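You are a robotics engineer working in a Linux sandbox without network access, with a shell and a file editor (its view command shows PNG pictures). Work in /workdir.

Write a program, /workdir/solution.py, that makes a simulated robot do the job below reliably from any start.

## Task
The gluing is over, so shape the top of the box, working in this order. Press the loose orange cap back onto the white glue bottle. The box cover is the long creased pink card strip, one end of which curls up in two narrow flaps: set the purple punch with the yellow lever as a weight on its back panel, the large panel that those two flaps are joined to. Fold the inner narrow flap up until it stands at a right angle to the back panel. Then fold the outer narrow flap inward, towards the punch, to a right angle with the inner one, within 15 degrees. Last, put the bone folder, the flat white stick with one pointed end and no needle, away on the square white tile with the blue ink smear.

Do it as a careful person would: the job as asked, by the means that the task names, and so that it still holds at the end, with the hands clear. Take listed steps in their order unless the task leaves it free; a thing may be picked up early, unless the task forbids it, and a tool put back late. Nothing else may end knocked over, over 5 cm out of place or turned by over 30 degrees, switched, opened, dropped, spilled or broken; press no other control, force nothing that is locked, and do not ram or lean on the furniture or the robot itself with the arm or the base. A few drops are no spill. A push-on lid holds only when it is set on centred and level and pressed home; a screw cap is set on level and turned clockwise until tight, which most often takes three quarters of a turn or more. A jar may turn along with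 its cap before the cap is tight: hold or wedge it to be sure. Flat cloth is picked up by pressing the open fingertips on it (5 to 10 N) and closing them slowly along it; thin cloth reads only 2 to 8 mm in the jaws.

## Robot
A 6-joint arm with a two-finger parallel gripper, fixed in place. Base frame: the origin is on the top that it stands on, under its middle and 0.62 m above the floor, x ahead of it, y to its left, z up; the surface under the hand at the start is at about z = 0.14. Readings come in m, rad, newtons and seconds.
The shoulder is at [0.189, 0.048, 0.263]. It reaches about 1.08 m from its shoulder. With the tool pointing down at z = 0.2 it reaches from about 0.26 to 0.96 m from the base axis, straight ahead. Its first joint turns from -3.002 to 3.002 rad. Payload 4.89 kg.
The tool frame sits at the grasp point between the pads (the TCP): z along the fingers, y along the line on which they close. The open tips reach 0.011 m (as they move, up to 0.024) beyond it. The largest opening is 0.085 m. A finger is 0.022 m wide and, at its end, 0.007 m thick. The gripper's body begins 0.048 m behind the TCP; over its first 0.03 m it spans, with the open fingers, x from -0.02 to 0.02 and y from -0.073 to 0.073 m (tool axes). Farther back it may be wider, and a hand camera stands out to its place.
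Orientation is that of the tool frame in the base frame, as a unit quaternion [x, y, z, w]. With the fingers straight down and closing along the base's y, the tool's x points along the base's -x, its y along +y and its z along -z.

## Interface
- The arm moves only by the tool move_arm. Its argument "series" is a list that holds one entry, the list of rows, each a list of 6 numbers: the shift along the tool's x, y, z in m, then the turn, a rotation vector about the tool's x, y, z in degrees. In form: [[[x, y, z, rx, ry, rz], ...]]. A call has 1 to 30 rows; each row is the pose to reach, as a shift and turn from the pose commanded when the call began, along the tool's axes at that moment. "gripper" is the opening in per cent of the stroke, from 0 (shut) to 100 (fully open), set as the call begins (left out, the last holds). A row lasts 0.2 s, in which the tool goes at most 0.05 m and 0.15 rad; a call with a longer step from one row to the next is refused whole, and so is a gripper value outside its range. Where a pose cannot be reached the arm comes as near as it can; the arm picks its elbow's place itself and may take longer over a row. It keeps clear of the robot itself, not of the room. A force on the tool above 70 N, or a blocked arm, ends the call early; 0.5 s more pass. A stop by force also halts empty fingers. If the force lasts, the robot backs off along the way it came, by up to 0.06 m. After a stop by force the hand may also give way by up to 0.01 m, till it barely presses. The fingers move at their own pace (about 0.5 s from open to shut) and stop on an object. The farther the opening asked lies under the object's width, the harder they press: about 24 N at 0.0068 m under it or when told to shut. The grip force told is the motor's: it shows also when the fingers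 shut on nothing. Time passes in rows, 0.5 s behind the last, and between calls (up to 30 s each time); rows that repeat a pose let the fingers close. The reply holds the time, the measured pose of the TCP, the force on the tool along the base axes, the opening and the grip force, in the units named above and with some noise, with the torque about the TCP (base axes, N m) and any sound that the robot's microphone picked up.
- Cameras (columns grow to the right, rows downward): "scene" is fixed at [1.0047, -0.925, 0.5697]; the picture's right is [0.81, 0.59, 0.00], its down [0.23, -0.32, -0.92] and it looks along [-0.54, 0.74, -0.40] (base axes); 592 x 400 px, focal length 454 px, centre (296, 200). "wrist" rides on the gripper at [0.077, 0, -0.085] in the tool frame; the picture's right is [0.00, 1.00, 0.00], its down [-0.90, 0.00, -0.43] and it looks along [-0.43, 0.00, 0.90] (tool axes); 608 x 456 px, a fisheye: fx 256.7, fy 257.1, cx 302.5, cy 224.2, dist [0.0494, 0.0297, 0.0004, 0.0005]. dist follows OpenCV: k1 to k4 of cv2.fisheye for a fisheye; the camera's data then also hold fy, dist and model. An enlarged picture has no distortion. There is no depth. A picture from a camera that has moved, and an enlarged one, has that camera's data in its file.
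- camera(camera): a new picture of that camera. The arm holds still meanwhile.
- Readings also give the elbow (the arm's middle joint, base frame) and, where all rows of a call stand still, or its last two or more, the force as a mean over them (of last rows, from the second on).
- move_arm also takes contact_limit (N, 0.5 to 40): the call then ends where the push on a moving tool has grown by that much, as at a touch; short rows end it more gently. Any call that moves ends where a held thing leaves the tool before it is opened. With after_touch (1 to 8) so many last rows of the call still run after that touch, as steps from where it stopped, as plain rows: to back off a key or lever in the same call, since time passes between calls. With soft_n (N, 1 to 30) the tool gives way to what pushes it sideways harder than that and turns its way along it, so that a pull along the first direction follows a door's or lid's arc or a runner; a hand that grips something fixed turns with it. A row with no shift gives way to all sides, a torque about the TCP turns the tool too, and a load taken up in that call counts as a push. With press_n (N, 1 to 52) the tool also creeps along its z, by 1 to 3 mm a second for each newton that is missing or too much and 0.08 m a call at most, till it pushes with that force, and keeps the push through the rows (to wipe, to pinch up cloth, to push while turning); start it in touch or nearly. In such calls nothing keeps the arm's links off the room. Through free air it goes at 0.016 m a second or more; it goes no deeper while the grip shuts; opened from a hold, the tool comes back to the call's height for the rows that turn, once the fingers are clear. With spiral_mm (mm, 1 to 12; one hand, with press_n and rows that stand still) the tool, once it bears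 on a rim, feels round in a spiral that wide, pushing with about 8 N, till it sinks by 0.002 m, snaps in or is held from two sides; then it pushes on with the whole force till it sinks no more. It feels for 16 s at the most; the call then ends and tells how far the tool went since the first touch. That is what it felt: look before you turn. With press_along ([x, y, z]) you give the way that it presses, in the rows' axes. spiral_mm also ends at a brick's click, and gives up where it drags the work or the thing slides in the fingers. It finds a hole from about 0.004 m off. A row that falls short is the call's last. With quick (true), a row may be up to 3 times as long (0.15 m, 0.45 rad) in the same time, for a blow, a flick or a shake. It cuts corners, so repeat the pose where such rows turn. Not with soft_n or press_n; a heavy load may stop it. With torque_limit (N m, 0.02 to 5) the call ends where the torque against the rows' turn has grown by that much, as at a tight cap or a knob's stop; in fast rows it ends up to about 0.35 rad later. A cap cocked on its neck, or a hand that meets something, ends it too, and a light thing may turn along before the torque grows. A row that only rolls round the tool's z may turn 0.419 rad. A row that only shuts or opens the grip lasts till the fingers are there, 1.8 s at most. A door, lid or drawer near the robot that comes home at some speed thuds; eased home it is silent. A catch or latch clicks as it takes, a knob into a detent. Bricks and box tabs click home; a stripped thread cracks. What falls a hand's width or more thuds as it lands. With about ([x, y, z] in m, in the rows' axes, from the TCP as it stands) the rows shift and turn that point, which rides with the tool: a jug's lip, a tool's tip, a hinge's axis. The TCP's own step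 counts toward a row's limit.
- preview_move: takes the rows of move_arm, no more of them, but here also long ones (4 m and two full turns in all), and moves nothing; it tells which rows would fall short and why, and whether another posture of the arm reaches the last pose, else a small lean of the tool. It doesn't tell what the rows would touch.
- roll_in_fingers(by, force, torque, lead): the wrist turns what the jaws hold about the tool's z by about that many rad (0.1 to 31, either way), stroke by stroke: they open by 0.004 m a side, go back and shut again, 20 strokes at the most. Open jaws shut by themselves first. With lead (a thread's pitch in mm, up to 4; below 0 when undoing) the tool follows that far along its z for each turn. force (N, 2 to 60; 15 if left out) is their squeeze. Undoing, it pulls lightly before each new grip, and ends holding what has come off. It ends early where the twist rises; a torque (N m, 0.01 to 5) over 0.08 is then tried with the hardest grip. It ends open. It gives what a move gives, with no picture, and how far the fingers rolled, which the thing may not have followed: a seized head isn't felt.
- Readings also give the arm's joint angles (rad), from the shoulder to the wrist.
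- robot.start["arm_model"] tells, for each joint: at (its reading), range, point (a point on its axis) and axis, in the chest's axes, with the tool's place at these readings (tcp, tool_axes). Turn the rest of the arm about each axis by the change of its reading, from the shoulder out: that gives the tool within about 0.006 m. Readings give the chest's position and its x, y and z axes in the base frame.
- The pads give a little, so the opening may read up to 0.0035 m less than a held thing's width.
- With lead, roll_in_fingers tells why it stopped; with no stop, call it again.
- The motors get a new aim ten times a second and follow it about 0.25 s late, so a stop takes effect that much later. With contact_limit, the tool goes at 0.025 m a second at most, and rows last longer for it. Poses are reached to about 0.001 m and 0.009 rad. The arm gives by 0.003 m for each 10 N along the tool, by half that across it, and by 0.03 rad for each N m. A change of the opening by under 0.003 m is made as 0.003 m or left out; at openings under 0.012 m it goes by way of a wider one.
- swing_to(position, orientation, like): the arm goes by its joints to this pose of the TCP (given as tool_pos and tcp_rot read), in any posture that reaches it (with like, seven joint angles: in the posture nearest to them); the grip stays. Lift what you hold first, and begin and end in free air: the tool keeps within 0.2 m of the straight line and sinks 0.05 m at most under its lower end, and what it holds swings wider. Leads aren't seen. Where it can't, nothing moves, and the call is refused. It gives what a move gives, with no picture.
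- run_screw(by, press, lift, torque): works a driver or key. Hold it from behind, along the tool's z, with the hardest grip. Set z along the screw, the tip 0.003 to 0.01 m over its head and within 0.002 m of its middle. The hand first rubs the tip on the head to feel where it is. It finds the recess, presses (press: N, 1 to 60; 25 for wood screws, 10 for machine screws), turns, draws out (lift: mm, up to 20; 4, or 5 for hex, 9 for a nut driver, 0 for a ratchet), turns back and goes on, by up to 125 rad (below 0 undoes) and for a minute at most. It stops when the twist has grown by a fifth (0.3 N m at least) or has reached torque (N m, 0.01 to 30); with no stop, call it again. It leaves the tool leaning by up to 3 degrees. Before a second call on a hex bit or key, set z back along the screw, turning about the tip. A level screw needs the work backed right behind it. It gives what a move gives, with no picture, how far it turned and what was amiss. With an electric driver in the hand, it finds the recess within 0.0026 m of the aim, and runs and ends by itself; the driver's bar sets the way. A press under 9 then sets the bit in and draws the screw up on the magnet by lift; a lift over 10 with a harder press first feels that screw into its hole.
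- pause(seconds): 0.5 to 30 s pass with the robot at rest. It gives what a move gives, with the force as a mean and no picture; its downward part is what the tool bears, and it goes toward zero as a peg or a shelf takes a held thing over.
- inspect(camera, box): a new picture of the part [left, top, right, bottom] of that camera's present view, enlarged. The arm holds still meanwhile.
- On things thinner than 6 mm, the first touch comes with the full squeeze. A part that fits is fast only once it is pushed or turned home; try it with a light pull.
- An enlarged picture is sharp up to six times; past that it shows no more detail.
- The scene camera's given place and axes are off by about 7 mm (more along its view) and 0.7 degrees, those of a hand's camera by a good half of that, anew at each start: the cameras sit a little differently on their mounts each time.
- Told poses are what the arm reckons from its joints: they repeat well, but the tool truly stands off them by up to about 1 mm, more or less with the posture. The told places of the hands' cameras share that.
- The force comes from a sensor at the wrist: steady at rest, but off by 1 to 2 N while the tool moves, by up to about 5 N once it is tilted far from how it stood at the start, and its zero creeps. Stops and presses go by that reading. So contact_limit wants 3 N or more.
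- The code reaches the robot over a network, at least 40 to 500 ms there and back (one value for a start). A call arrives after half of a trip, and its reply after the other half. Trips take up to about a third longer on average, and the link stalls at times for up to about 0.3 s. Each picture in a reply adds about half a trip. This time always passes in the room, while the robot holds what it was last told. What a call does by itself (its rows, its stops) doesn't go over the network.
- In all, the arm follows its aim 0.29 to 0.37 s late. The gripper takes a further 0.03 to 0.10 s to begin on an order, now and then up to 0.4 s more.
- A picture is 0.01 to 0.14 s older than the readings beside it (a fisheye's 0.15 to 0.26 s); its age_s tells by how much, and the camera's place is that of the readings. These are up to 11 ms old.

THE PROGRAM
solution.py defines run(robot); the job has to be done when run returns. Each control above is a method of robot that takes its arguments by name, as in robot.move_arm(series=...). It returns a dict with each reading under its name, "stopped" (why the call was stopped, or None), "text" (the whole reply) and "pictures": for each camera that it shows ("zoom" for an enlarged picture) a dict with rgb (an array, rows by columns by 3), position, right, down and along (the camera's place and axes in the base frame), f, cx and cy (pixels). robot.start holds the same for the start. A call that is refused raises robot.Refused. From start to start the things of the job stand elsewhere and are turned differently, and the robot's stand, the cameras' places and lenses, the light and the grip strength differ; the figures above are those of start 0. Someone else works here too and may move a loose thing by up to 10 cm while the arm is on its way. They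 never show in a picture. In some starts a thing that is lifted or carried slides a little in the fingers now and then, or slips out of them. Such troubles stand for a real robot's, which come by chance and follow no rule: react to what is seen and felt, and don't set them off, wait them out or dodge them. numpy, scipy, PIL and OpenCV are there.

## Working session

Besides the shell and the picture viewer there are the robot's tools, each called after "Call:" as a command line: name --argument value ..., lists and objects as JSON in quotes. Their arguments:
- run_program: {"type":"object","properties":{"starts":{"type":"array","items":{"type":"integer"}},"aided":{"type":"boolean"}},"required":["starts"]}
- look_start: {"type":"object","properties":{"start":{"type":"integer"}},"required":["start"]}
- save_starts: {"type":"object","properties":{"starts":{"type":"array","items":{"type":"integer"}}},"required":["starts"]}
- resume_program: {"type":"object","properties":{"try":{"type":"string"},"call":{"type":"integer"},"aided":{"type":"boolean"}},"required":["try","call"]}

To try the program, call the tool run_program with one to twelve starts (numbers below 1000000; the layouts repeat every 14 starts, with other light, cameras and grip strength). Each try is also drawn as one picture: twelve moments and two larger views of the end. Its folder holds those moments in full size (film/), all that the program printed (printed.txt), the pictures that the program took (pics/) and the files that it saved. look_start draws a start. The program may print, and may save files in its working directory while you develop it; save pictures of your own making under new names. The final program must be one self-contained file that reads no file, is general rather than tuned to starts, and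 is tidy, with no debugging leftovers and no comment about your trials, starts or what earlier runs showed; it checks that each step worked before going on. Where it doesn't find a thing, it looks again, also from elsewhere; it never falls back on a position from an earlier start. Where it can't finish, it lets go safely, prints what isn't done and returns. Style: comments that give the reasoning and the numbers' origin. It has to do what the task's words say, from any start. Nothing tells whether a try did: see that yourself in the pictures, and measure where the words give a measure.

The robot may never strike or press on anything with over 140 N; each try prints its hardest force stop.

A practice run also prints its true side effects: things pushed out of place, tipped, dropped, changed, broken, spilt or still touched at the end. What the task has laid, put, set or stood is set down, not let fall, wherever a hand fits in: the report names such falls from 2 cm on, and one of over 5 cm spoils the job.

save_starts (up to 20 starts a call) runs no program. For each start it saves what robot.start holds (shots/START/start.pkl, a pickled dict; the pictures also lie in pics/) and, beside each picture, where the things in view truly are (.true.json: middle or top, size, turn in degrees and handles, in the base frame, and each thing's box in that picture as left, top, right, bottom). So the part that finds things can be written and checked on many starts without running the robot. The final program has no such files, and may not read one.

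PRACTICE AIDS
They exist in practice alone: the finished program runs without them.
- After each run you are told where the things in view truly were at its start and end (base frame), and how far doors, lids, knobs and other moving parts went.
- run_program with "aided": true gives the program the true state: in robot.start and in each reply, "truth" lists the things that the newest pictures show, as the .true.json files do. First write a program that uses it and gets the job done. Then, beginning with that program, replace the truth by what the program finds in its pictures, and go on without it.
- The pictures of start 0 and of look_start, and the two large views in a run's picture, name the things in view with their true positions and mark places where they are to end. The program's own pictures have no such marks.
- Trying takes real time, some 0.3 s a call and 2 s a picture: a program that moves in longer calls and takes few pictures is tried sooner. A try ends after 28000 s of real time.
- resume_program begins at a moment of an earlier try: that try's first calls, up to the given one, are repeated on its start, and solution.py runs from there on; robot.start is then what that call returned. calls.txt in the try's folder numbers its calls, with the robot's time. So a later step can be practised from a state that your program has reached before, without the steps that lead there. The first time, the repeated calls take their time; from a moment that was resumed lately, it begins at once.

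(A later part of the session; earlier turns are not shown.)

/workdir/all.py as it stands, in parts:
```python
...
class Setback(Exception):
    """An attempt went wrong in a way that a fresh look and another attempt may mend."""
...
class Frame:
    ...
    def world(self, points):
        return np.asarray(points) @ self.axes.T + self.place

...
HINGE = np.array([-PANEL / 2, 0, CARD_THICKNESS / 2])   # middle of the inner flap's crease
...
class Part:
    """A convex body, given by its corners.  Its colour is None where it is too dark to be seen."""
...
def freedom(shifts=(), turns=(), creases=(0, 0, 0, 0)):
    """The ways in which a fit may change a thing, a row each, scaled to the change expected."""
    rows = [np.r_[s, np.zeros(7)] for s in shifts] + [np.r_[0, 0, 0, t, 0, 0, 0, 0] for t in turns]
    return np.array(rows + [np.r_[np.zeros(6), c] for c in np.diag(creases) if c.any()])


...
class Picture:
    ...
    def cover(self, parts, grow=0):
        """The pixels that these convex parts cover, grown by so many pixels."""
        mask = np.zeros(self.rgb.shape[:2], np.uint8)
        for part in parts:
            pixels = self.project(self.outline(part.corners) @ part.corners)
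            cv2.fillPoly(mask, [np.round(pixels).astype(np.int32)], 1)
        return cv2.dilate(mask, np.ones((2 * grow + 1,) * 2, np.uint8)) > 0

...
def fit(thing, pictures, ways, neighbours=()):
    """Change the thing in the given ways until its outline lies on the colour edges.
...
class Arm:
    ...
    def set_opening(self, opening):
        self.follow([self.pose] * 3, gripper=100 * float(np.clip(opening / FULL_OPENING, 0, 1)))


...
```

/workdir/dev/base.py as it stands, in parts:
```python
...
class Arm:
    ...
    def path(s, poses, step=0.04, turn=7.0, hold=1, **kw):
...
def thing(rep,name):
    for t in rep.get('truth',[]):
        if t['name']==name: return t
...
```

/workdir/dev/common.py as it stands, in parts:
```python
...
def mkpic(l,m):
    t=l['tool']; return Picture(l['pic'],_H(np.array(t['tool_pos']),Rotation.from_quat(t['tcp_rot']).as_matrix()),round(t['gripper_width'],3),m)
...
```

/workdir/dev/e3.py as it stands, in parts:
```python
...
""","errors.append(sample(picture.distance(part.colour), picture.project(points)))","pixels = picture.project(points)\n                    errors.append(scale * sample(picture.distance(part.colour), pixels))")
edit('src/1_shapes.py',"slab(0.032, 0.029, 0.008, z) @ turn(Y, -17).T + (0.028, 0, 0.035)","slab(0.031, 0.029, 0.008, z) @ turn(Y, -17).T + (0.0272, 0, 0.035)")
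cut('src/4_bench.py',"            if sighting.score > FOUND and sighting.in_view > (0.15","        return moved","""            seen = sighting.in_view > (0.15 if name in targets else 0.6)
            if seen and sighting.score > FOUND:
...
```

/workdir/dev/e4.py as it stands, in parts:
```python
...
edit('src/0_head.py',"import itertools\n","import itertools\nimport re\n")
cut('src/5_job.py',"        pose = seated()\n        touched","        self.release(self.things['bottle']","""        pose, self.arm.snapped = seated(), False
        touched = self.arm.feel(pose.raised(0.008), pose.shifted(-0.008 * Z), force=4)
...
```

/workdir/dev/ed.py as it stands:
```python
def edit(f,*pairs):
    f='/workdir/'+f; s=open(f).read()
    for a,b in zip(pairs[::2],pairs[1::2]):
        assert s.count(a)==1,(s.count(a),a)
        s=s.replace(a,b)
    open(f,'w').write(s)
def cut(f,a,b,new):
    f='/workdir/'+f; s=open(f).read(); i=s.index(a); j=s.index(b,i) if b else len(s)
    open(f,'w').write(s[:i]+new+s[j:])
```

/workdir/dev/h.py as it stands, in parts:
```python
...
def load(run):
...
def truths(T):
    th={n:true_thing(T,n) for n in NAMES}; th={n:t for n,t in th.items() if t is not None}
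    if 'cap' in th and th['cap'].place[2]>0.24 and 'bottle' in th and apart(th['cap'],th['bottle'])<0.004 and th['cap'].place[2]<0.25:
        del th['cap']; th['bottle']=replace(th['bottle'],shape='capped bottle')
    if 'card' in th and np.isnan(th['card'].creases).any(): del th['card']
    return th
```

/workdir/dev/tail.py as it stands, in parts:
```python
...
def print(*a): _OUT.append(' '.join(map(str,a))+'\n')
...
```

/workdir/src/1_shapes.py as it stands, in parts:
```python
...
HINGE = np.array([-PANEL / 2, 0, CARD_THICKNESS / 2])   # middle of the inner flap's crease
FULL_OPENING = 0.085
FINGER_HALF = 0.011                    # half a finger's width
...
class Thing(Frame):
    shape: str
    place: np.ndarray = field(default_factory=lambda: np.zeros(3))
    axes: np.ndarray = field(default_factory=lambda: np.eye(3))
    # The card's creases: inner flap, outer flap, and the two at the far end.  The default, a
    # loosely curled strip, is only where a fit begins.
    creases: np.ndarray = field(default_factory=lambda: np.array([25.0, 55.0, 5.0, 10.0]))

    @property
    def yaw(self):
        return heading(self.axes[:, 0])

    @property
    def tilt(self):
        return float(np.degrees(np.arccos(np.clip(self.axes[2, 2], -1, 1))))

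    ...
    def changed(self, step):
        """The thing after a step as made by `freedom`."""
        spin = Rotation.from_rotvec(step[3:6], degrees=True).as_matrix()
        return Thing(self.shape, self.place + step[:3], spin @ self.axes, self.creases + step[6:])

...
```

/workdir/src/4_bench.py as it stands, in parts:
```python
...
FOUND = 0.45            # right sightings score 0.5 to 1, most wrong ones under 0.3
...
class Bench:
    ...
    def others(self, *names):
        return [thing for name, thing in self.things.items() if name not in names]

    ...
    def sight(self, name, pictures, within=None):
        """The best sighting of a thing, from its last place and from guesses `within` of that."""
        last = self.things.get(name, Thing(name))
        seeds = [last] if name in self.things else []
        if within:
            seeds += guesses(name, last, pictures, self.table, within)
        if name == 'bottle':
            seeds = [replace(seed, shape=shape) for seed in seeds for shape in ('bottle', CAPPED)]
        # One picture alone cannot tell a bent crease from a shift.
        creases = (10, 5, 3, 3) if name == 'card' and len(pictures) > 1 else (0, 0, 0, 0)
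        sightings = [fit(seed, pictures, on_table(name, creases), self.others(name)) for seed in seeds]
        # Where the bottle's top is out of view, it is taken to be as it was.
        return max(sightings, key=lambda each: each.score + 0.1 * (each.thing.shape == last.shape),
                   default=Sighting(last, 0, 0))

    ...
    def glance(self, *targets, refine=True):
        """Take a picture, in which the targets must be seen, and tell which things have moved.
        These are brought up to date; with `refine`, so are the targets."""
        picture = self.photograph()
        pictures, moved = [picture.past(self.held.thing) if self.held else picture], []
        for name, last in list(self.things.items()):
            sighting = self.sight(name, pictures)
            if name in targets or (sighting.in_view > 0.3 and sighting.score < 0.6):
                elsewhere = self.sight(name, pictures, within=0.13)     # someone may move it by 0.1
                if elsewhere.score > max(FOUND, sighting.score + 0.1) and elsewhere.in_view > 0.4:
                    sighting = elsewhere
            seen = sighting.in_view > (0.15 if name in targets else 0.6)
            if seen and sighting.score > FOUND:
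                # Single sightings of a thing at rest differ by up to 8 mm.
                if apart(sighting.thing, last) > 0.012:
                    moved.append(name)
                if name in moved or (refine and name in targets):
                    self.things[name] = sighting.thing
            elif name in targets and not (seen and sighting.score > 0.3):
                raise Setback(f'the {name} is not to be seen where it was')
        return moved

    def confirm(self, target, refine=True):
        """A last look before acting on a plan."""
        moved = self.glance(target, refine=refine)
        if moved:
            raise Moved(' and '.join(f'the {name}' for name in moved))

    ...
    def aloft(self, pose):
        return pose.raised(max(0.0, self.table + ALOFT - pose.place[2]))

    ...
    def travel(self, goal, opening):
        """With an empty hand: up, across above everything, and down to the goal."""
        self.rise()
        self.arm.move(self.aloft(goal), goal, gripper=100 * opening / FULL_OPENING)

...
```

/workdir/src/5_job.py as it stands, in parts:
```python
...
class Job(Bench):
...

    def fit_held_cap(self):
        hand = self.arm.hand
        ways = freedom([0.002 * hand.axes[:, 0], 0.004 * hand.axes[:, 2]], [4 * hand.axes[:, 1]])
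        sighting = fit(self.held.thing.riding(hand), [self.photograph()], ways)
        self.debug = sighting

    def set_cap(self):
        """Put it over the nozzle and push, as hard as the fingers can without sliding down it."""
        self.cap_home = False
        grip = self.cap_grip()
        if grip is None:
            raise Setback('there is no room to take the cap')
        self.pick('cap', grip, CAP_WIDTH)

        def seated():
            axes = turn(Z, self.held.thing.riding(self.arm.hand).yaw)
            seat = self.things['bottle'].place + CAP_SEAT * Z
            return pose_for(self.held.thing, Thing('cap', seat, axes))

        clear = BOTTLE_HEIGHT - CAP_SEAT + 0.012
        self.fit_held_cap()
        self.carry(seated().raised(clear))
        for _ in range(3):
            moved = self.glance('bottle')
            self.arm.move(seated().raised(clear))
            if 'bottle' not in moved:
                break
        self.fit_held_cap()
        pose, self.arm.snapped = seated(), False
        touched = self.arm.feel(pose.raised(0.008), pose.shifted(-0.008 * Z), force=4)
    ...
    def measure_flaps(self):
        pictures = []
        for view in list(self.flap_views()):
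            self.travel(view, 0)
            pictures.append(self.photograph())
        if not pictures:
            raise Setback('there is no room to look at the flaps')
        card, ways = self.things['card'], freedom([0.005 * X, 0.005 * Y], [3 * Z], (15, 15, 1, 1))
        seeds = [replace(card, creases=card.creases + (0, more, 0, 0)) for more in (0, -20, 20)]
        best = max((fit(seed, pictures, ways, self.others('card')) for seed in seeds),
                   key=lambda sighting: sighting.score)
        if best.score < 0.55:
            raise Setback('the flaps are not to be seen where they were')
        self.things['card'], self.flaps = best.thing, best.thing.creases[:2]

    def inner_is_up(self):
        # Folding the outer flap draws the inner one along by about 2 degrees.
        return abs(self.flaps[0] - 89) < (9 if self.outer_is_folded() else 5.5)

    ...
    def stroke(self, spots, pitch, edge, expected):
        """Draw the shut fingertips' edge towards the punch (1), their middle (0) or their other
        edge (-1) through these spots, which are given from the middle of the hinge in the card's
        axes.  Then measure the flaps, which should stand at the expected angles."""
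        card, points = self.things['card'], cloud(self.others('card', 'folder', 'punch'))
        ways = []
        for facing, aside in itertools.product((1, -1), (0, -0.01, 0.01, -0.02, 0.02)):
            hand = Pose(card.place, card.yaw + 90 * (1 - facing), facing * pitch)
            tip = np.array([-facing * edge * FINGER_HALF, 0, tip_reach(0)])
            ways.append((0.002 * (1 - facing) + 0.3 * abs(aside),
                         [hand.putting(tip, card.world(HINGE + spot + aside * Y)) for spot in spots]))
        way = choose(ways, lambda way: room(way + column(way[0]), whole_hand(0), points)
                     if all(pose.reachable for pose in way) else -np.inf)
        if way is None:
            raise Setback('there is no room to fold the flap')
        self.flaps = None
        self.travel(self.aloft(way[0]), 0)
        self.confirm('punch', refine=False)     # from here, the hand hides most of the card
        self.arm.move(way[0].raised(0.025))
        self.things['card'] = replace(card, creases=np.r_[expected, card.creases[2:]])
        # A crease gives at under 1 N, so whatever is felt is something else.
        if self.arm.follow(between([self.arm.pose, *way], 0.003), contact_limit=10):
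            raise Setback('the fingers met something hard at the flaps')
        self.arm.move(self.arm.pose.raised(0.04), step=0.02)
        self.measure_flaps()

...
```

```bash
cd /workdir && cat dev/common.py dev/h.py dev/t6.py dev/v2.py dev/p.py dev/ed.py; ls runs; cat runs/016_start18/out.txt | cut -c1-220 | head -80
```

```text
import pickle, time, glob, sys, json
src=''.join(open(f).read() for f in sorted(glob.glob('/workdir/src/*.py')))
exec(compile(src,'all.py','exec'))
open('/workdir/all.py','w').write(src)
@dataclass
class _H:
    place: np.ndarray; axes: np.ndarray
    def world(s,p): return p@s.axes.T+s.place
def mkpic(l,m):
    t=l['tool']; return Picture(l['pic'],_H(np.array(t['tool_pos']),Rotation.from_quat(t['tcp_rot']).as_matrix()),round(t['gripper_width'],3),m)
NAMES={'cap':('glue bottle cap',0,0.015),'bottle':('glue bottle',0,0.066),'punch':('corner punch',90,0.0152),'card':('box cover back panel',-90,0.001),'folder':('bone folder',0,0.0035),'tile':('ink mixing tile',0,0.0037)}
def true_thing(T,n):
    k,dy,dz=NAMES[n]; t=T.get(k)
    if t is None: return None
    th=Thing(n,np.array(t.get('centre',t.get('top')))-[0,0,dz],turn(Z,t['yaw']+dy))
    if n=='card': th=replace(th,creases=np.array([T.get(k,{}).get('now',d) for k,d in(('box top flap',np.nan),('flowered closing flap',np.nan),('box bottom flap',5.4),('box front flap',12))]))
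    return th
def err(th,tr):
    if tr is None: return 'no truth'
    sym={'cap':1e-9,'bottle':1e-9,'tile':90}.get(th.shape,360)
    s='%5.1f %5.1f %5.1f y%5.1f'%(*(th.place-tr.place)*1e3,(th.yaw-tr.yaw+sym/2)%sym-sym/2)
    return s+(' cr '+str(np.round(th.creases-tr.creases,1)) if th.shape=='card' else '')
def draw(p,things,k=2,crop=None):
    im=cv2.resize(p.rgb[:,:,::-1],None,fx=k,fy=k,interpolation=cv2.INTER_CUBIC).copy(); allu=[]
    for th in things:
        parts=th.parts; sh,_=visible_outline(p,parts,[q for o in things if o is not th for q in o.parts])
        for w,q in [(w,parts[i]) for i,w in sh.items()]:
            cs=cv2.findContours(cv2.resize((p.distance(q.colour)<0).astype('uint8'),None,fx=k,fy=k,interpolation=0),1,1)[0]; cv2.drawContours(im,cs,-1,(255,120,0),1)
        for w,q in [(w,parts[i]) for i,w in sh.items()]:
            if th is things[0]: allu.append((p.project(q.corners)+.5)*k)
            for u in p.project(w@q.corners): cv2.circle(im,tuple(int(v) for v in (u+.5)*k),1,(0,255,0),-1)
    if crop:
        u=np.vstack(allu[3:5] if things[0].shape=="card" else allu); c=(u.min(0)+u.max(0))/2; im=cv2.getRectSubPix(im,(crop,crop),tuple(map(float,c)))
    return im
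exec(open('dev/common.py').read())
import os, collections
def load(run):
    log=pickle.load(open(f'runs/{run}/log.pkl','rb'))
    if 'tag' in log[0]:
        T={}
        for l in log: T.update(l['truth'])
        log=[dict(l,n=i,truth=T) for i,l in enumerate(log) if l['tag']=='survey' or l['tag'].startswith('near')]
    f=f'runs/{run}/mount.npy'
    if not os.path.exists(f): np.save(f,calibrate([mkpic(l,np.zeros(6)) for l in log[:6]],0.14))
    return log,np.load(f)
def truths(T):
    th={n:true_thing(T,n) for n in NAMES}; th={n:t for n,t in th.items() if t is not None}
    if 'cap' in th and th['cap'].place[2]>0.24 and 'bottle' in th and apart(th['cap'],th['bottle'])<0.004 and th['cap'].place[2]<0.25:
        del th['cap']; th['bottle']=replace(th['bottle'],shape='capped bottle')
    if 'card' in th and np.isnan(th['card'].creases).any(): del th['card']
    return th
exec(open('dev/h.py').read())
# flap measurement views: closed fingers, pitched
runs=sorted(os.path.basename(os.path.dirname(f)) for p in sys.argv[1:] for f in glob.glob(f'runs/{p}/log.pkl')); E=[]; rng=np.random.default_rng(0)
for run in runs:
    log,m=load(run); V=[l for l in log if l['tool']['gripper_width']<0.004 and abs(Rotation.from_quat(l['tool']['tcp_rot']).as_matrix()[2,0])>0.22]; out=[]
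    for a,b in zip(V[::2],V[1::2]):
        th=truths(b['truth']); pics=[mkpic(l,m) for l in(a,b)]; c=th.pop('card'); s=c.changed(np.r_[rng.normal(0,0.002,2),0,0,0,0,rng.normal(0,4,2),0,0])
        r=fit(s,pics,freedom([0.005*X,0.005*Y],[3*Z],(15,15,1,1)),th.values()); e=np.r_[(r.thing.place-c.place)[0]*1e3,(r.thing.creases-c.creases)[:2]]
        E.append(np.r_[c.creases[:2],e,r.score]); out.append('%.1f %.1f %.1f'%tuple(e))
    if out and os.environ.get('V'): print(run,' | '.join(out))
E=np.array(E)
for t,k in(('flat',E[:,0]<50),('up',(E[:,0]>50)&(E[:,1]<70)),('done',E[:,1]>70)): print(t,k.sum(),'x,a,b,score mean',E[k,2:].mean(0).round(2),'sd',E[k,2:].std(0).round(2),'max',np.abs(E[k,2:5]).max(0).round(1),'min score',E[k,5].min().round(2))
exec(open('dev/h.py').read())
# usage: v2.py k crop cols run:call:names ...
ims=[]; k,crop,c=map(int,sys.argv[1:4])
for a in sys.argv[4:]:
    run,n,names=a.split(':'); log,m=load(run)
    l=min(log,key=lambda l:abs(l['n']-int(n))); p=mkpic(l,m); T=truths(l['truth'])
    ths=[T[q] for q in names.split(',') if q in T]
    im=draw(p,ths,k=k,crop=crop) if ths else cv2.resize(p.rgb[:,:,::-1],(crop,crop)).copy()
    cv2.putText(im,'%s %d'%(run,l['n']),(5,20),0,0.6,(0,255,255),2); ims.append(im)
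while len(ims)%c: ims.append(ims[0]*0)
cv2.imwrite('dev/a.png',np.vstack([np.hstack(ims[i:i+c]) for i in range(0,len(ims),c)]))
exec(open('dev/h.py').read())
def layout(s):
    T={}
    for c in ('scene','wrist'):
        for t in json.load(open(f'shots/{s}/pics/000_{c}.true.json'))['things']: T[t['name']]=t
    th={n:true_thing(T,n) for n in NAMES}; x=th['card'].place[0]
    th['cap']=Thing('cap',np.array([x+.15,-.35,.14])); th['card']=replace(th['card'],creases=np.array([21.9,57,5.4,12]))
    return th
class Fake:
    start=pickle.load(open('shots/0/start.pkl','rb'))
def G(g): return 'None' if g is None else '(%s y%d p%d o%d)'%(np.round(g.spot*1e3).astype(int),g.yaw,g.pitch,g.opening*1e3)
def plan(th):
    j=Job(Fake); j.things=dict(th); t0=time.time(); o=[]
    g=j.cap_grip(); o.append('cap '+G(g)+(' %.0f'%(j.room_to_take('cap',g)*1e3) if g else '')); del j.things['cap']; j.things['bottle']=replace(th['bottle'],shape='capped bottle')
    g=j.punch_grip(); o.append('punch '+G(g))
    if g:
        held=th['punch'].seen_from(g.on(th['punch'])); goal=j.punch_goal(held); o.append('%.0f -> %s y%.0f %.0f'%(j.room_to_take('punch',g)*1e3,np.round(th['card'].local(goal.place)[:2]*1e3),goal.yaw,j.room_on_panel(held,goal)*1e3)); j.things['punch']=goal
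    o.append('views '+str([(round(v.yaw),v.pitch) for v in j.flap_views()]))
    j.things['card']=replace(th['card'],creases=np.array([90,90,5.4,12]))
    g=j.folder_grip(th['folder']); o.append('folder '+G(g)+(' %.0f'%(j.room_to_take('folder',g)*1e3) if g else ''))
    if g is None:
        r=j.nudge(); o.append('nudge '+(G(r[0])+' %s yaw %.0f then '%(np.round(r[1],3),r[2][-1].yaw)+G(j.folder_grip(r[2][-1])) if r else 'None'))
    return ' '.join(o)+' %.0fs'%(time.time()-t0)
if __name__=='__main__':
    for s in range(14): print(s,plan(layout(s)))
def edit(f,*pairs):
    f='/workdir/'+f; s=open(f).read()
    for a,b in zip(pairs[::2],pairs[1::2]):
        assert s.count(a)==1,(s.count(a),a)
        s=s.replace(a,b)
    open(f,'w').write(s)
def cut(f,a,b,new):
    f='/workdir/'+f; s=open(f).read(); i=s.index(a); j=s.index(b,i) if b else len(s)
    open(f,'w').write(s[:i]+new+s[j:])
002_start0
003_start0
004_start0
005_start0
006_start0
006_start1
006_start10
006_start11
006_start2
006_start3
006_start4
006_start5
006_start6
006_start7
006_start8
006_start9
007_start0
008_start0
009_start1
009_start10
009_start2
009_start3
009_start4
009_start9
010_start10
010_start2
010_start5
010_start6
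010_start7
010_start9
011_start2
012_start10
013_start10
014_start10
015_start10
016_start11
016_start12
016_start13
016_start14
016_start15
016_start17
016_start18
016_start8
  0 __init__ None 
 13 survey bottle(-0.4 -1.2 0.0 y-0) punch(-0.8 -1.5 0.2 y0) card(-0.2 -0.7 0.0 y0 22.8/21.9 74.6/57.0) tile(-0.5 -1.2 -0.3 y0) folder(0.3 -0.1 0.5 y0) cap(-0.6 -1.3 0.0 y0) table 0.1400 [17s]
 15 glance moved [] cap(-0.2 -1.3 0.0 y0) 
 17 glance moved [] cap(-0.0 -1.0 0.0 y0) 
 19 feel False above far by -0.0 
 20 close_on cap [0.8003, -0.3511, 0.1749] y-0 p-0 w0.0168  
 22 fit_held_cap cap(0.1 -0.9 -0.2 y-0) fit cap(-0.1 -0.9 -0.5 y-0) 0.15 
 23 carry [0.6848, -0.2322, 0.3188] y-0 p-0 
 24 glance moved [] bottle(0.3 -0.8 0.0 y-0) 
 26 fit_held_cap cap(0.3 -0.6 -1.9 y-0) fit cap(-0.6 -0.6 -3.7 y-0) 0.03 
   SLIDE 27 73.8 cap [ 0.1 -0.6 -2.3  0. ] [0.6865, -0.2323, 0.2804]
 27 feel True above far by 6.5 
    29 heard: snap 79.5
 34 glance moved [] bottle(0.6 -0.8 0.0 y-0) 
 39 measure_flaps card(0.1 -0.6 0.0 y0 19.7/21.9 166.9/57.0) 
 42 glance moved [] punch(-0.0 -0.7 0.2 y1) 
 44 glance moved [] punch(0.1 -0.3 0.2 y3) 
 46 feel False above far by 0.1 
 47 close_on punch [0.6791, -0.3327, 0.1637] y-140 p-0 w0.0676  
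   SLIDE 49 125.1 punch [-1.3  1.2  7.  -2. ] [0.6563, -0.4701, 0.2052]
 49 carry [0.6563, -0.4701, 0.2052] y0 p0 
 50 glance moved [] card(0.1 -0.6 0.0 y0 19.7/21.9 166.9/57.0) 
 51 feel True above far by 14.0 
 55 glance moved [] punch(1.4 -0.7 0.2 y1) 
 60 measure_flaps card(-0.4 -0.6 0.0 y0 21.8/21.9 180.0/57.0) 
 63 glance moved [] punch(1.4 -0.7 0.2 y1) 
 73 measure_flaps card(0.1 -0.7 0.0 y0 85.6/86.8 175.3/57.0) 
 73 stroke [0.5965, -0.4584, 0.2612] y-60 p-30 
fold the outer flap inward: the outer flap is folded too far
 87 survey bottle(0.0 -1.0 0.0 y-0) card(0.4 -0.7 0.0 y0 86.0/86.8 180.6/57.0) tile(-0.5 -1.2 -0.3 y0) folder(0.6 0.1 0.5 y0) punch(0.4 -1.2 0.2 y0) table 0.1400 [8s]
 93 measure_flaps card(0.0 -0.6 0.0 y0 83.1/86.8 175.3/57.0) 
 96 glance moved ['punch'] punch(21.8 1.1 -0.8 y6) 
 96 stroke [0.5783, -0.4706, 0.3306] y0 p-12 
fold the inner flap up: planning anew, as the punch moved
101 measure_flaps card(0.1 -0.6 0.0 y0 85.4/86.8 186.0/57.0) 
104 glance moved ['punch'] punch(0.9 -0.9 -0.8 y-0) 
set the punch on the back panel: planning anew, as the punch moved
fold the outer flap inward: the outer flap is folded too far
117 survey bottle(-0.0 -1.0 0.0 y-0) card(1.4 -0.3 0.0 y-0 84.0/86.8 186.0/57.0) tile(-0.4 -1.2 -0.3 y0) folder(0.5 0.0 0.5 y0) punch(0.8 -1.5 -0.8 y-0) table 0.1400 [7s]
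123 measure_flaps card(0.1 -0.4 0.0 y0 85.6/86.8 186.0/57.0) 
fold the outer flap inward: the outer flap is folded too far
137 survey bottle(-0.0 -1.1 0.0 y-0) card(0.4 -0.8 0.0 y0 85.5/86.8 186.2/57.0) tile(-0.5 -1.3 -0.3 y0) folder(0.5 0.0 0.5 y0) punch(0.6 -1.4 -0.8 y-0) table 0.1400 [9s]
143 measure_flaps card(0.4 -0.5 0.0 y0 85.7/86.8 186.4/57.0) 
fold the outer flap inward: the outer flap is folded too far
157 survey bottle(-0.0 -1.1 0.0 y-0) card(1.9 -0.5 0.0 y-0 83.0/86.8 186.5/57.0) tile(-0.5 -1.3 -0.3 y0) folder(0.6 0.2 0.5 y0) punch(0.6 -1.5 -0.8 y0) table 0.1400 [9s]
163 measure_flaps card(-0.1 -0.3 0.0 y0 86.1/86.8 186.5/57.0) 
fold the outer flap inward: the outer flap is folded too far
177 survey bottle(0.0 -1.0 0.0 y-0) card(0.3 -0.8 0.0 y0 85.7/86.8 186.9/57.0) tile(-0.6 -1.3 -0.3 y0) folder(0.5 0.1 0.5 y0) punch(0.5 -1.4 -0.8 y0) table 0.1400 [11s]
183 measure_flaps card(0.3 -0.6 0.0 y0 85.9/86.8 186.3/57.0) 
fold the outer flap inward: the outer flap is folded too far
197 survey bottle(-0.1 -1.0 0.0 y-0) card(0.7 -0.6 0.0 y0 84.9/86.8 187.1/57.0) tile(-0.5 -1.4 -0.3 y0) folder(0.5 0.1 0.5 y0) punch(0.6 -1.5 -0.8 y0) table 0.1400 [11s]
203 measure_flaps card(0.4 -0.5 0.0 y0 85.4/86.8 186.0/57.0) 
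fold the outer flap inward: the outer flap is folded too far
217 survey bottle(-0.1 -1.2 0.0 y-0) card(0.7 -0.6 0.0 y0 85.0/86.8 186.2/57.0) tile(-0.3 -1.3 -0.3 y0) folder(0.5 0.1 0.5 y0) punch(0.6 -1.3 -0.8 y0) table 0.1400 [9s]
223 measure_flaps card(0.0 -0.4 0.0 y0 85.7/86.8 186.3/57.0) 
fold the outer flap inward: the outer flap is folded too far
Not done: fold the outer flap inward; put the bone folder on the tile
```

```bash
cd /workdir && cat > dev/t10.py <<'E'
exec(open('dev/h.py').read())
# scan of the outer angle: fit from absolute seeds, print score and unexplained pink
def stray(thing,pics,others):
    zone=[Part(None,thing.world([HINGE+(x,y,z) for x in(-0.05,0.02) for y in(-0.04,0.04) for z in(0.012,0.062)]))]
    a=b=0
    for p in pics:
        pink=p.masks['pink']&p.clear&p.cover(zone)
        a+=(pink&~p.cover(thing.parts,grow=2)).sum(); b+=pink.sum()
    return a/max(b,1)
runs=sorted(os.path.basename(os.path.dirname(f)) for p in sys.argv[1:] for f in glob.glob(f'runs/{p}/log.pkl'))
for run in runs:
    log,m=load(run); V=[l for l in log if l['tool']['gripper_width']<0.004 and abs(Rotation.from_quat(l['tool']['tcp_rot']).as_matrix()[2,0])>0.22]
    for a,b in list(zip(V[::2],V[1::2]))[:4]:
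        th=truths(b['truth']); pics=[mkpic(l,m) for l in(a,b)]; c=th.pop('card'); o=[]
        for s in (35,55,75,95,115):
            r=fit(replace(c,creases=np.r_[c.creases[0],s,c.creases[2:]]),pics,freedom([0.005*X,0.005*Y],[3*Z],(15,10,1,1)),th.values())
            o.append('%.0f/%.0f s%.2f u%.2f'%(*r.thing.creases[:2],r.score,stray(r.thing,pics,th.values())))
        print(run,b['n'],c.creases[:2],' | '.join(o))
E
python3 dev/t10.py '016_start18' '010_start2' '016_start13' '016_start8'
```

```text
010_start2 38 [21.9 57. ] 21/58 s0.98 u0.00 | 20/59 s0.98 u0.00 | 20/59 s0.98 u0.00 | 19/60 s0.98 u0.00 | 19/128 s0.90 u0.00
010_start2 179 [21.5 57. ] 19/59 s0.83 u0.00 | 19/60 s0.85 u0.00 | 18/60 s0.85 u0.00 | 17/61 s0.85 u0.00 | 18/129 s0.78 u0.01
010_start2 192 [85.7 57. ] 85/58 s0.77 u0.00 | 84/59 s0.77 u0.00 | 84/61 s0.77 u0.00 | 84/63 s0.77 u0.00 | 84/67 s0.76 u0.00
010_start2 204 [95.7 57. ] 96/56 s0.87 u0.00 | 96/57 s0.87 u0.00 | 96/59 s0.87 u0.00 | 96/60 s0.87 u0.00 | 96/62 s0.87 u0.00
016_start13 38 [22. 57.] 23/55 s0.94 u0.00 | 22/55 s0.94 u0.00 | 21/58 s0.95 u0.00 | 20/76 s0.89 u0.00 | 20/142 s0.91 u0.00
016_start13 68 [22. 57.] 23/54 s0.95 u0.00 | 23/54 s0.95 u0.00 | 22/57 s0.95 u0.00 | 21/61 s0.94 u0.00 | 20/124 s0.89 u0.00
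016_start13 94 [22.4 57. ] 23/55 s0.83 u0.00 | 22/57 s0.83 u0.00 | 21/58 s0.82 u0.00 | 20/63 s0.80 u0.00 | 20/135 s0.78 u0.01
016_start13 107 [88.9 57. ] 90/55 s0.88 u0.00 | 89/57 s0.88 u0.00 | 89/58 s0.88 u0.00 | 89/60 s0.88 u0.00 | 89/65 s0.85 u0.00
016_start18 39 [21.9 57. ] 22/49 s0.66 u0.00 | 20/57 s0.86 u0.00 | 20/72 s0.90 u0.00 | 19/102 s0.88 u0.00 | 19/127 s0.89 u0.00
016_start18 60 [21.9 57. ] 21/58 s0.77 u0.00 | 20/58 s0.77 u0.00 | 19/62 s0.78 u0.00 | 17/85 s0.74 u0.00 | 19/129 s0.75 u0.00
016_start18 73 [86.8 57. ] 87/53 s0.74 u0.00 | 87/55 s0.75 u0.00 | 87/57 s0.75 u0.00 | 86/61 s0.75 u0.00 | 87/70 s0.70 u0.01
016_start18 93 [86.8 57. ] 87/54 s0.84 u0.00 | 87/56 s0.84 u0.00 | 87/57 s0.84 u0.00 | 87/60 s0.84 u0.00 | 87/65 s0.81 u0.00
016_start8 39 [21.9 57. ] 22/56 s0.98 u0.00 | 21/56 s0.98 u0.00 | 21/59 s0.98 u0.00 | 20/60 s0.98 u0.00 | 20/129 s0.89 u0.00
016_start8 61 [21.9 57. ] 21/56 s0.84 u0.00 | 21/57 s0.84 u0.00 | 20/57 s0.84 u0.00 | 19/59 s0.84 u0.00 | 20/132 s0.75 u0.00
016_start8 74 [89.5 57. ] 90/53 s0.84 u0.00 | 90/55 s0.84 u0.00 | 90/55 s0.84 u0.00 | 90/58 s0.84 u0.00 | 90/64 s0.80 u0.00
016_start8 86 [92.1 89.5] 92/88 s0.83 u0.00 | 92/88 s0.83 u0.00 | 92/89 s0.83 u0.00 | 93/89 s0.83 u0.00 | 93/90 s0.83 u0.00
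```

```bash
cd /workdir && cat > /tmp/e.py <<'E'
exec(open('/workdir/dev/ed.py').read())
cut('src/5_job.py',"        card, ways = self.things['card'], freedom([0.005 * X, 0.005 * Y], [3 * Z], (15, 15, 1, 1))","    def inner_is_up",'''        sighting = fit_flaps(self.things['card'], pictures, self.others('card'))
        if sighting.score < 0.55:
            raise Setback('the flaps are not to be seen where they were')
        self.things['card'], self.flaps = sighting.thing, sighting.thing.creases[:2]

''')
s=open('/workdir/src/2_vision.py').read().rstrip('\n')+'''


def fit_flaps(card, pictures, neighbours):
    """The card with its flaps fitted anew, from each stage of the folding.

    A flap seen edge-on hardly shows in the score, so a fit that agrees with what was expected wins
    a close contest, and no fit builds on an earlier one's error.
    """
    ways = freedom([0.005 * X, 0.005 * Y], [3 * Z], (15, 10, 1, 1))
    sightings = [fit(replace(card, creases=np.r_[stage, card.creases[2:]]), pictures, ways, neighbours)
                 for stage in (CURLED[:2], (90, CURLED[1]), (90, 90))]
    return max(sightings, key=lambda each:
               each.score - 0.001 * np.abs(each.thing.creases - card.creases).sum())


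'''
open('/workdir/src/2_vision.py','w').write(s)
edit('src/1_shapes.py',"""    # The card's creases: inner flap, outer flap, and the two at the far end.  The default, a
    # loosely curled strip, is only where a fit begins.
    creases: np.ndarray = field(default_factory=lambda: np.array([25.0, 55.0, 5.0, 10.0]))
""","""    creases: np.ndarray = field(default_factory=lambda: np.array(CURLED))
""","FULL_OPENING = 0.085","""# Where a fit of the creases begins: inner flap, outer flap, and the two at the far end.
CURLED = (25.0, 55.0, 5.0, 10.0)
FULL_OPENING = 0.085""")
edit('src/4_bench.py',"creases = (10, 5, 3, 3) if","creases = (10, 0, 3, 3) if")
E
python3 /tmp/e.py && cat > dev/t6.py <<'E'
exec(open('dev/h.py').read())
# flap measurement views: closed fingers, pitched
runs=sorted(os.path.basename(os.path.dirname(f)) for p in sys.argv[1:] for f in glob.glob(f'runs/{p}/log.pkl')); E=[]; rng=np.random.default_rng(0)
for run in runs:
    log,m=load(run); V=[l for l in log if l['tool']['gripper_width']<0.004 and abs(Rotation.from_quat(l['tool']['tcp_rot']).as_matrix()[2,0])>0.22]; out=[]
    P=[(a,b) for a,b in zip(V,V[1:]) if 2<=b['n']-a['n']<=4 and abs(a['tool']['tool_pos'][1]-b['tool']['tool_pos'][1])>0.01][:6]
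    for a,b in P:
        th=truths(b['truth']); pics=[mkpic(l,m) for l in(a,b)]
        if 'card' not in th: continue
        c=th.pop('card'); s=c.changed(np.r_[rng.normal(0,0.002,2),0,0,0,0,rng.normal(0,4,2),0,0])
        if os.environ.get('W'): s=replace(s,creases=np.r_[[(25,55),(90,55),(90,90)][rng.integers(3)],s.creases[2:]])
        r=fit_flaps(s,pics,th.values()); e=np.r_[(r.thing.place-c.place)[0]*1e3,(r.thing.creases-c.creases)[:2]]
        E.append(np.r_[c.creases[:2],e,r.score]); out.append('%.0f,%.0f: %.1f %.1f %.1f'%(*c.creases[:2],*e))
    if out and os.environ.get('V'): print(run,' | '.join(out))
E=np.array(E)
for t,k in(('flat',E[:,0]<50),('up',(E[:,0]>50)&(E[:,1]<70)),('done',E[:,1]>70)): print(t,k.sum(),'x,a,b,score mean',E[k,2:].mean(0).round(2),'sd',E[k,2:].std(0).round(2),'max',np.abs(E[k,2:5]).max(0).round(1),'min score',E[k,5].min().round(2))
E
(W=1 python3 dev/t6.py '009*' '010*' '016*' > /tmp/w.txt &) ; V=1 python3 dev/t6.py '009*' '010*' '016*'; sleep 10; cat /tmp/w.txt
```

```text
009_start1 22,57: 0.3 -1.9 0.1 | 22,57: 1.1 -1.9 -1.9 | 88,57: -0.5 0.3 0.4 | 89,58: -0.4 0.6 -2.1 | 89,58: -1.0 0.3 1.0 | 90,86: -1.1 0.4 -0.2
009_start10 22,57: -0.6 -1.8 1.6 | 85,58: -1.0 0.4 2.1 | 91,58: -1.3 0.4 2.0 | 92,87: -1.1 1.0 1.2
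009_start2 22,57: 0.8 -1.6 1.2 | 85,57: 0.6 -1.4 3.6 | 103,57: -0.2 0.3 -0.6
009_start3 22,57: -0.2 -0.5 -0.7 | 22,57: 0.2 -1.3 -0.5 | 87,57: -0.3 0.2 -1.9 | 88,84: -0.3 0.4 0.8
009_start4 22,57: 1.7 -3.6 1.7 | 22,57: 1.5 -2.6 0.8 | 89,57: 0.2 -0.3 5.0 | 90,84: 0.3 0.1 2.3
010_start10 22,57: -0.9 -0.8 0.9 | 22,57: -0.4 -1.7 -0.1 | 87,57: -1.5 -0.0 3.6 | 89,97: -1.5 1.0 1.4 | 89,97: -1.2 0.2 1.2 | 89,97: -0.7 0.8 -7.0
010_start2 22,57: 0.1 -0.7 1.0 | 22,57: 1.1 -2.7 3.0 | 86,57: 0.9 -1.8 0.1 | 96,57: -0.1 0.1 0.3 | 92,57: 0.1 -0.2 2.0 | 93,96: 0.1 0.1 1.1
010_start5 22,57: -1.3 -1.4 2.4 | 22,57: -0.9 -1.9 2.6 | 22,57: -2.3 -1.3 5.4 | 22,57: -1.2 -1.9 3.5 | 22,57: -2.6 0.0 3.8 | 86,57: -0.1 -1.7 0.9
010_start6 22,57: -1.0 -1.6 1.2 | 22,57: -1.1 -1.4 0.7 | 22,57: -0.7 -2.3 1.6 | 88,57: -0.8 0.3 -0.8 | 90,97: -0.9 0.7 1.0 | 90,97: -1.0 0.6 0.1
010_start7 22,57: -0.7 0.3 -1.1 | 22,57: 0.1 -1.0 -0.5 | 22,57: 0.1 -1.2 0.6 | 86,57: 0.2 -0.5 1.8 | 88,91: 0.0 -0.1 -0.3 | 88,91: 0.3 -0.2 1.0
010_start9 22,57: -1.0 -2.6 3.4 | 22,57: -0.8 -2.1 2.6 | 87,57: -1.2 0.5 1.9 | 89,95: -1.4 1.3 1.7 | 89,95: -1.4 2.3 2.1
016_start11 22,57: -0.2 -0.6 -1.3 | 22,57: -0.7 0.4 -1.7 | 89,57: -0.4 0.4 -1.9 | 91,87: -0.4 0.1 -0.7 | 91,87: -0.5 -0.1 -0.4
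016_start12 22,57: 0.7 -0.5 -0.4 | 22,57: 0.6 0.3 -2.1 | 87,57: 0.1 0.1 0.4 | 89,88: -0.1 0.2 -0.8 | 89,88: -0.1 0.4 -0.9
016_start13 22,57: -0.7 0.7 -1.9 | 22,57: -1.0 1.3 -1.9 | 22,57: -0.6 -0.3 -0.3 | 89,57: -1.6 -0.0 2.5 | 92,87: -1.9 1.9 1.7 | 92,87: -1.8 -0.2 -0.9
016_start14 22,57: 0.3 -1.1 2.0 | 22,57: 0.7 -1.8 2.1 | 89,57: 0.1 0.1 0.9 | 92,89: 0.3 0.0 -0.5 | 92,89: 0.3 0.4 -0.1 | 92,89: 0.1 0.3 -1.6
016_start15 22,57: -0.1 -0.1 0.2 | 22,57: 0.2 -0.9 -0.2 | 22,57: 0.1 -0.3 0.2 | 86,57: 0.2 0.6 -3.1 | 88,88: -0.0 0.2 -0.8 | 88,88: 0.0 0.3 -0.4
016_start17 22,57: 2.1 -0.3 -0.0 | 22,57: 1.4 1.0 -0.2 | 22,57: 1.9 0.5 -1.0 | 22,57: 1.6 0.0 0.1 | 90,57: 1.2 0.0 1.1 | 92,91: 1.1 0.2 -0.6
016_start18 22,57: -0.0 -1.3 1.4 | 22,57: -0.1 -0.9 0.3 | 87,57: 0.2 -0.2 -1.5 | 87,57: 0.0 -0.0 -1.1 | 87,57: 0.1 -0.4 2.4 | 87,57: 0.1 -0.3 1.0
016_start8 22,57: -1.2 0.4 -1.1 | 22,57: -0.7 -0.5 -0.9 | 90,57: -1.2 0.4 -0.5 | 92,90: -1.1 0.4 -0.4 | 92,90: -1.4 0.5 -0.9
flat 45 x,a,b,score mean [-0.11 -0.96  0.6   0.88] sd [1.04 1.07 1.7  0.09] max [2.6 3.6 5.4] min score 0.69
up 28 x,a,b,score mean [-0.27 -0.07  0.7   0.84] sd [0.7  0.61 1.88 0.07] max [1.6 1.8 5. ] min score 0.62
done 28 x,a,b,score mean [-0.54  0.47 -0.03  0.86] sd [0.76 0.57 1.7  0.06] max [1.9 2.3 7. ] min score 0.71
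flat 45 x,a,b,score mean [-0.13 -0.89  0.45  0.88] sd [1.09 1.09 1.62 0.09] max [2.8 3.6 4.7] min score 0.68
up 28 x,a,b,score mean [-0.23 -0.07  0.21  0.84] sd [0.73 0.8  2.36 0.07] max [1.7 3.2 4.9] min score 0.63
done 28 x,a,b,score mean [-0.54 -1.86 -1.27  0.86] sd [ 0.77 12.01  7.9   0.06] max [ 1.9 64.2 42. ] min score 0.71
```

```bash
cd /workdir && cat > dev/t10.py <<'E'
exec(open('dev/h.py').read())
def stray(thing,pics):
    zone=[Part(None,thing.world([HINGE+(x,y,z) for x in(-0.04,0.02) for y in(-0.04,0.04) for z in(0.012,0.062)]))]
    a=b=0
    for p in pics:
        pink=p.masks['pink']&p.clear&p.cover(zone)
        a+=(pink&~p.cover(thing.parts,grow=2)).sum(); b+=pink.sum()
    return a/max(b,1)
runs=sorted(os.path.basename(os.path.dirname(f)) for p in sys.argv[1:] for f in glob.glob(f'runs/{p}/log.pkl'))
for run in runs:
    log,m=load(run); V=[l for l in log if l['tool']['gripper_width']<0.004 and abs(Rotation.from_quat(l['tool']['tcp_rot']).as_matrix()[2,0])>0.22]
    P=[(a,b) for a,b in zip(V,V[1:]) if 2<=b['n']-a['n']<=4 and abs(a['tool']['tool_pos'][1]-b['tool']['tool_pos'][1])>0.01][1:6]
    for a,b in P:
        th=truths(b['truth']); pics=[mkpic(l,m) for l in(a,b)]; c=th.pop('card'); o=[]
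        for s in ((25,55),(90,55),(90,90)):
            r=fit(replace(c,creases=np.r_[s,c.creases[2:]]),pics,freedom([0.005*X,0.005*Y],[3*Z],(15,10,1,1)),th.values())
            o.append('%.0f/%.0f s%.2f u%.2f'%(*r.thing.creases[:2],r.score,stray(r.thing,pics)))
        print(run,b['n'],c.creases[:2],' | '.join(o))
E
python3 dev/t10.py '016_start18' '010_start2' '010_start10' '016_start13' '016_start14' 009_start4
```

```text
009_start4 70 [21.9 57. ] 19/58 s0.72 u0.00 | 65/60 s0.31 u0.51 | 95/147 s0.43 u0.55
009_start4 83 [88.6 57. ] 88/58 s0.78 u0.00 | 89/58 s0.78 u0.00 | 88/62 s0.78 u0.00
009_start4 95 [90.2 84.2] 85/76 s0.66 u0.00 | 90/86 s0.78 u0.00 | 90/87 s0.79 u0.00
010_start10 59 [21.9 57. ] 20/57 s0.88 u0.00 | 64/52 s0.30 u0.60 | 94/91 s0.31 u0.63
010_start10 72 [87.1 57. ] 87/58 s0.89 u0.00 | 87/57 s0.89 u0.00 | 87/61 s0.89 u0.00
010_start10 84 [89.2 97. ] 78/56 s0.67 u0.00 | 90/98 s0.88 u0.00 | 90/98 s0.89 u0.00
010_start10 87 [89.2 97. ] 77/62 s0.75 u0.00 | 89/96 s0.90 u0.00 | 89/98 s0.90 u0.00
010_start10 89 [89.2 97. ] 25/55 s0.98 u0.00 | 90/55 s0.98 u0.00 | 90/90 s0.98 u0.00
010_start2 179 [21.5 57. ] 19/60 s0.85 u0.00 | 65/55 s0.25 u0.86 | 65/175 s0.34 u0.84
010_start2 192 [85.7 57. ] 84/59 s0.77 u0.00 | 84/59 s0.77 u0.00 | 84/62 s0.77 u0.00
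010_start2 204 [95.7 57. ] 96/57 s0.87 u0.00 | 96/57 s0.87 u0.00 | 96/60 s0.87 u0.00
010_start2 216 [91.7 57. ] 92/57 s0.87 u0.00 | 92/57 s0.87 u0.00 | 91/59 s0.87 u0.00
010_start2 228 [93.1 95.7] 79/70 s0.64 u0.00 | 93/96 s0.87 u0.00 | 93/97 s0.87 u0.00
016_start13 68 [22. 57.] 23/55 s0.95 u0.00 | 116/60 s0.52 u0.38 | 115/97 s0.57 u0.38
016_start13 94 [22.4 57. ] 22/57 s0.83 u0.00 | 81/55 s0.30 u0.61 | 87/90 s0.31 u0.60
016_start13 107 [88.9 57. ] 89/57 s0.88 u0.00 | 89/57 s0.88 u0.00 | 89/60 s0.88 u0.00
016_start13 119 [91.9 87. ] 83/69 s0.64 u0.00 | 94/89 s0.83 u0.00 | 94/89 s0.83 u0.00
016_start13 142 [91.9 87. ] 83/70 s0.72 u0.00 | 92/86 s0.88 u0.00 | 92/87 s0.88 u0.00
016_start14 60 [21.9 57. ] 20/59 s0.90 u0.00 | 64/61 s0.36 u0.52 | 69/146 s0.45 u0.60
016_start14 73 [89.1 57. ] 90/54 s0.93 u0.00 | 90/54 s0.93 u0.00 | 89/58 s0.93 u0.00
016_start14 85 [91.8 89. ] 88/83 s0.86 u0.00 | 91/87 s0.92 u0.00 | 92/89 s0.92 u0.00
016_start14 116 [91.8 89. ] 86/79 s0.82 u0.00 | 92/88 s0.92 u0.00 | 92/89 s0.92 u0.00
016_start14 139 [91.8 89. ] 91/88 s0.92 u0.00 | 92/87 s0.92 u0.00 | 92/88 s0.92 u0.00
016_start18 60 [21.9 57. ] 21/58 s0.77 u0.00 | 64/77 s0.31 u0.48 | 97/144 s0.44 u0.53
016_start18 73 [86.8 57. ] 87/55 s0.75 u0.00 | 87/55 s0.75 u0.00 | 86/60 s0.75 u0.00
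016_start18 93 [86.8 57. ] 87/56 s0.84 u0.00 | 87/56 s0.84 u0.00 | 87/59 s0.84 u0.00
016_start18 101 [86.8 57. ] 87/56 s0.78 u0.00 | 87/56 s0.78 u0.00 | 86/59 s0.78 u0.00
016_start18 123 [86.8 57. ] 87/55 s0.75 u0.00 | 87/54 s0.74 u0.00 | 86/58 s0.75 u0.00
```

```bash
cd /workdir && cat > /tmp/e.py <<'E'
exec(open('/workdir/dev/ed.py').read())
edit('src/2_vision.py',"each.score - 0.001 * np.abs","each.score - 0.0005 * np.abs")
cut('src/5_job.py',"    def fit_held_cap","    def set_cap","")
edit('src/5_job.py',"        self.fit_held_cap()\n        self.carry","        self.carry","        self.fit_held_cap()\n        pose,","        pose,",
"""        self.travel(self.aloft(way[0]), 0)
        self.confirm('punch', refine=False)     # from here, the hand hides most of the card
""","""        self.travel(self.aloft(way[0]), FULL_OPENING)   # shut fingers would hide the card
        self.confirm('card', refine=False)
        self.arm.set_opening(0)
""")
s=open('/workdir/dev/tail.py').read(); s='\n'.join(l for l in s.split('\n') if 'fit_held_cap' not in l); open('/workdir/dev/tail.py','w').write(s)
edit('src/4_bench.py',"            if seen and sighting.score > FOUND:","            if seen and sighting.score > (FOUND if name in targets else 0.7):")
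E
python3 /tmp/e.py; python3 - <<'E'
import json
for s in (0,1):
    T={}
    for c in ('scene','wrist'):
        for t in json.load(open(f'/workdir/shots/{s}/pics/000_{c}.true.json'))['things']: T[t['name']]=t
    for t in T.values(): print(s,t['name'],t.get('centre',t.get('top')),t.get('size'),t.get('yaw'))
E
cat dev/t9.py
```

```text
0 glue bottle [0.727, -0.264, 0.206] [0.035, 0.035, 0.132] 100.0
0 corner punch [0.685, -0.376, 0.155] [0.069, 0.064, 0.03] -34.0
0 box cover back panel [0.65, -0.47, 0.141] [0.08, 0.092] 90.0
0 box top flap [0.588, -0.47, 0.147] None None
0 flowered closing flap [0.569, -0.47, 0.166] None None
0 bone folder [0.707, -0.532, 0.143] [0.177, 0.02, 0.007] -177.0
0 ink mixing tile [0.547, -0.067, 0.144] [0.108, 0.108, 0.007] -98.0
0 cork piercing mat [0.41, -0.335, 0.143] [0.16, 0.12, 0.006] 2.0
0 gift card blank [0.479, -0.2, 0.14] [0.055, 0.085, 0.001] 1.0
1 glue bottle [0.83, -0.22, 0.206] [0.035, 0.035, 0.132] -159.0
1 corner punch [0.68, -0.315, 0.155] [0.069, 0.064, 0.03] -28.0
1 box cover back panel [0.7, -0.47, 0.141] [0.08, 0.092] 90.0
1 box top flap [0.638, -0.47, 0.147] None None
1 flowered closing flap [0.619, -0.47, 0.166] None None
1 bone folder [0.894, -0.586, 0.143] [0.177, 0.02, 0.007] 148.0
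1 ink mixing tile [0.599, -0.051, 0.144] [0.108, 0.108, 0.007] -86.0
1 cork piercing mat [0.46, -0.335, 0.143] [0.16, 0.12, 0.006] 2.0
1 corner punch lever [0.693, -0.291, 0.174] None None
1 gift card blank [0.393, -0.2, 0.14] [0.055, 0.085, 0.001] 2.0
1 box cover [0.7, -0.47, 0.14] [0.08, 0.092, 0.001] 90.0
1 box bottom flap [0.763, -0.47, 0.142] None None
1 greeting card front [0.419, -0.065, 0.161] None None
exec(open('dev/h.py').read())
ims=[]
for run in sys.argv[1:]:
    log,m=load(run); P=[mkpic(l,m) for l in log[:6]]; plan=Plan(0.003); th=truths(log[6]['truth'])
    im=np.zeros(plan.shape+(3,),'f4'); n=0
    for p in P:
        s,*c=plan.warp(p,0.14,*[p.rgb[...,k] for k in (2,1,0)]); im+=np.dstack(c)*s[...,None]; n=n+s
    im=(im/np.maximum(n,1)[...,None]).astype('uint8')
    for h,col in ((0.038,(0,255,0)),(0.06,(0,0,255))):
        solid=plan.share(P,'bare',0.14+h)<0.05
        cv2.drawContours(im,cv2.findContours(solid.astype('uint8'),1,1)[0],-1,col,1)
    ims.append(cv2.resize(im[::-1],None,fx=2,fy=2))
cv2.imwrite('dev/a.png',np.hstack(ims))
```

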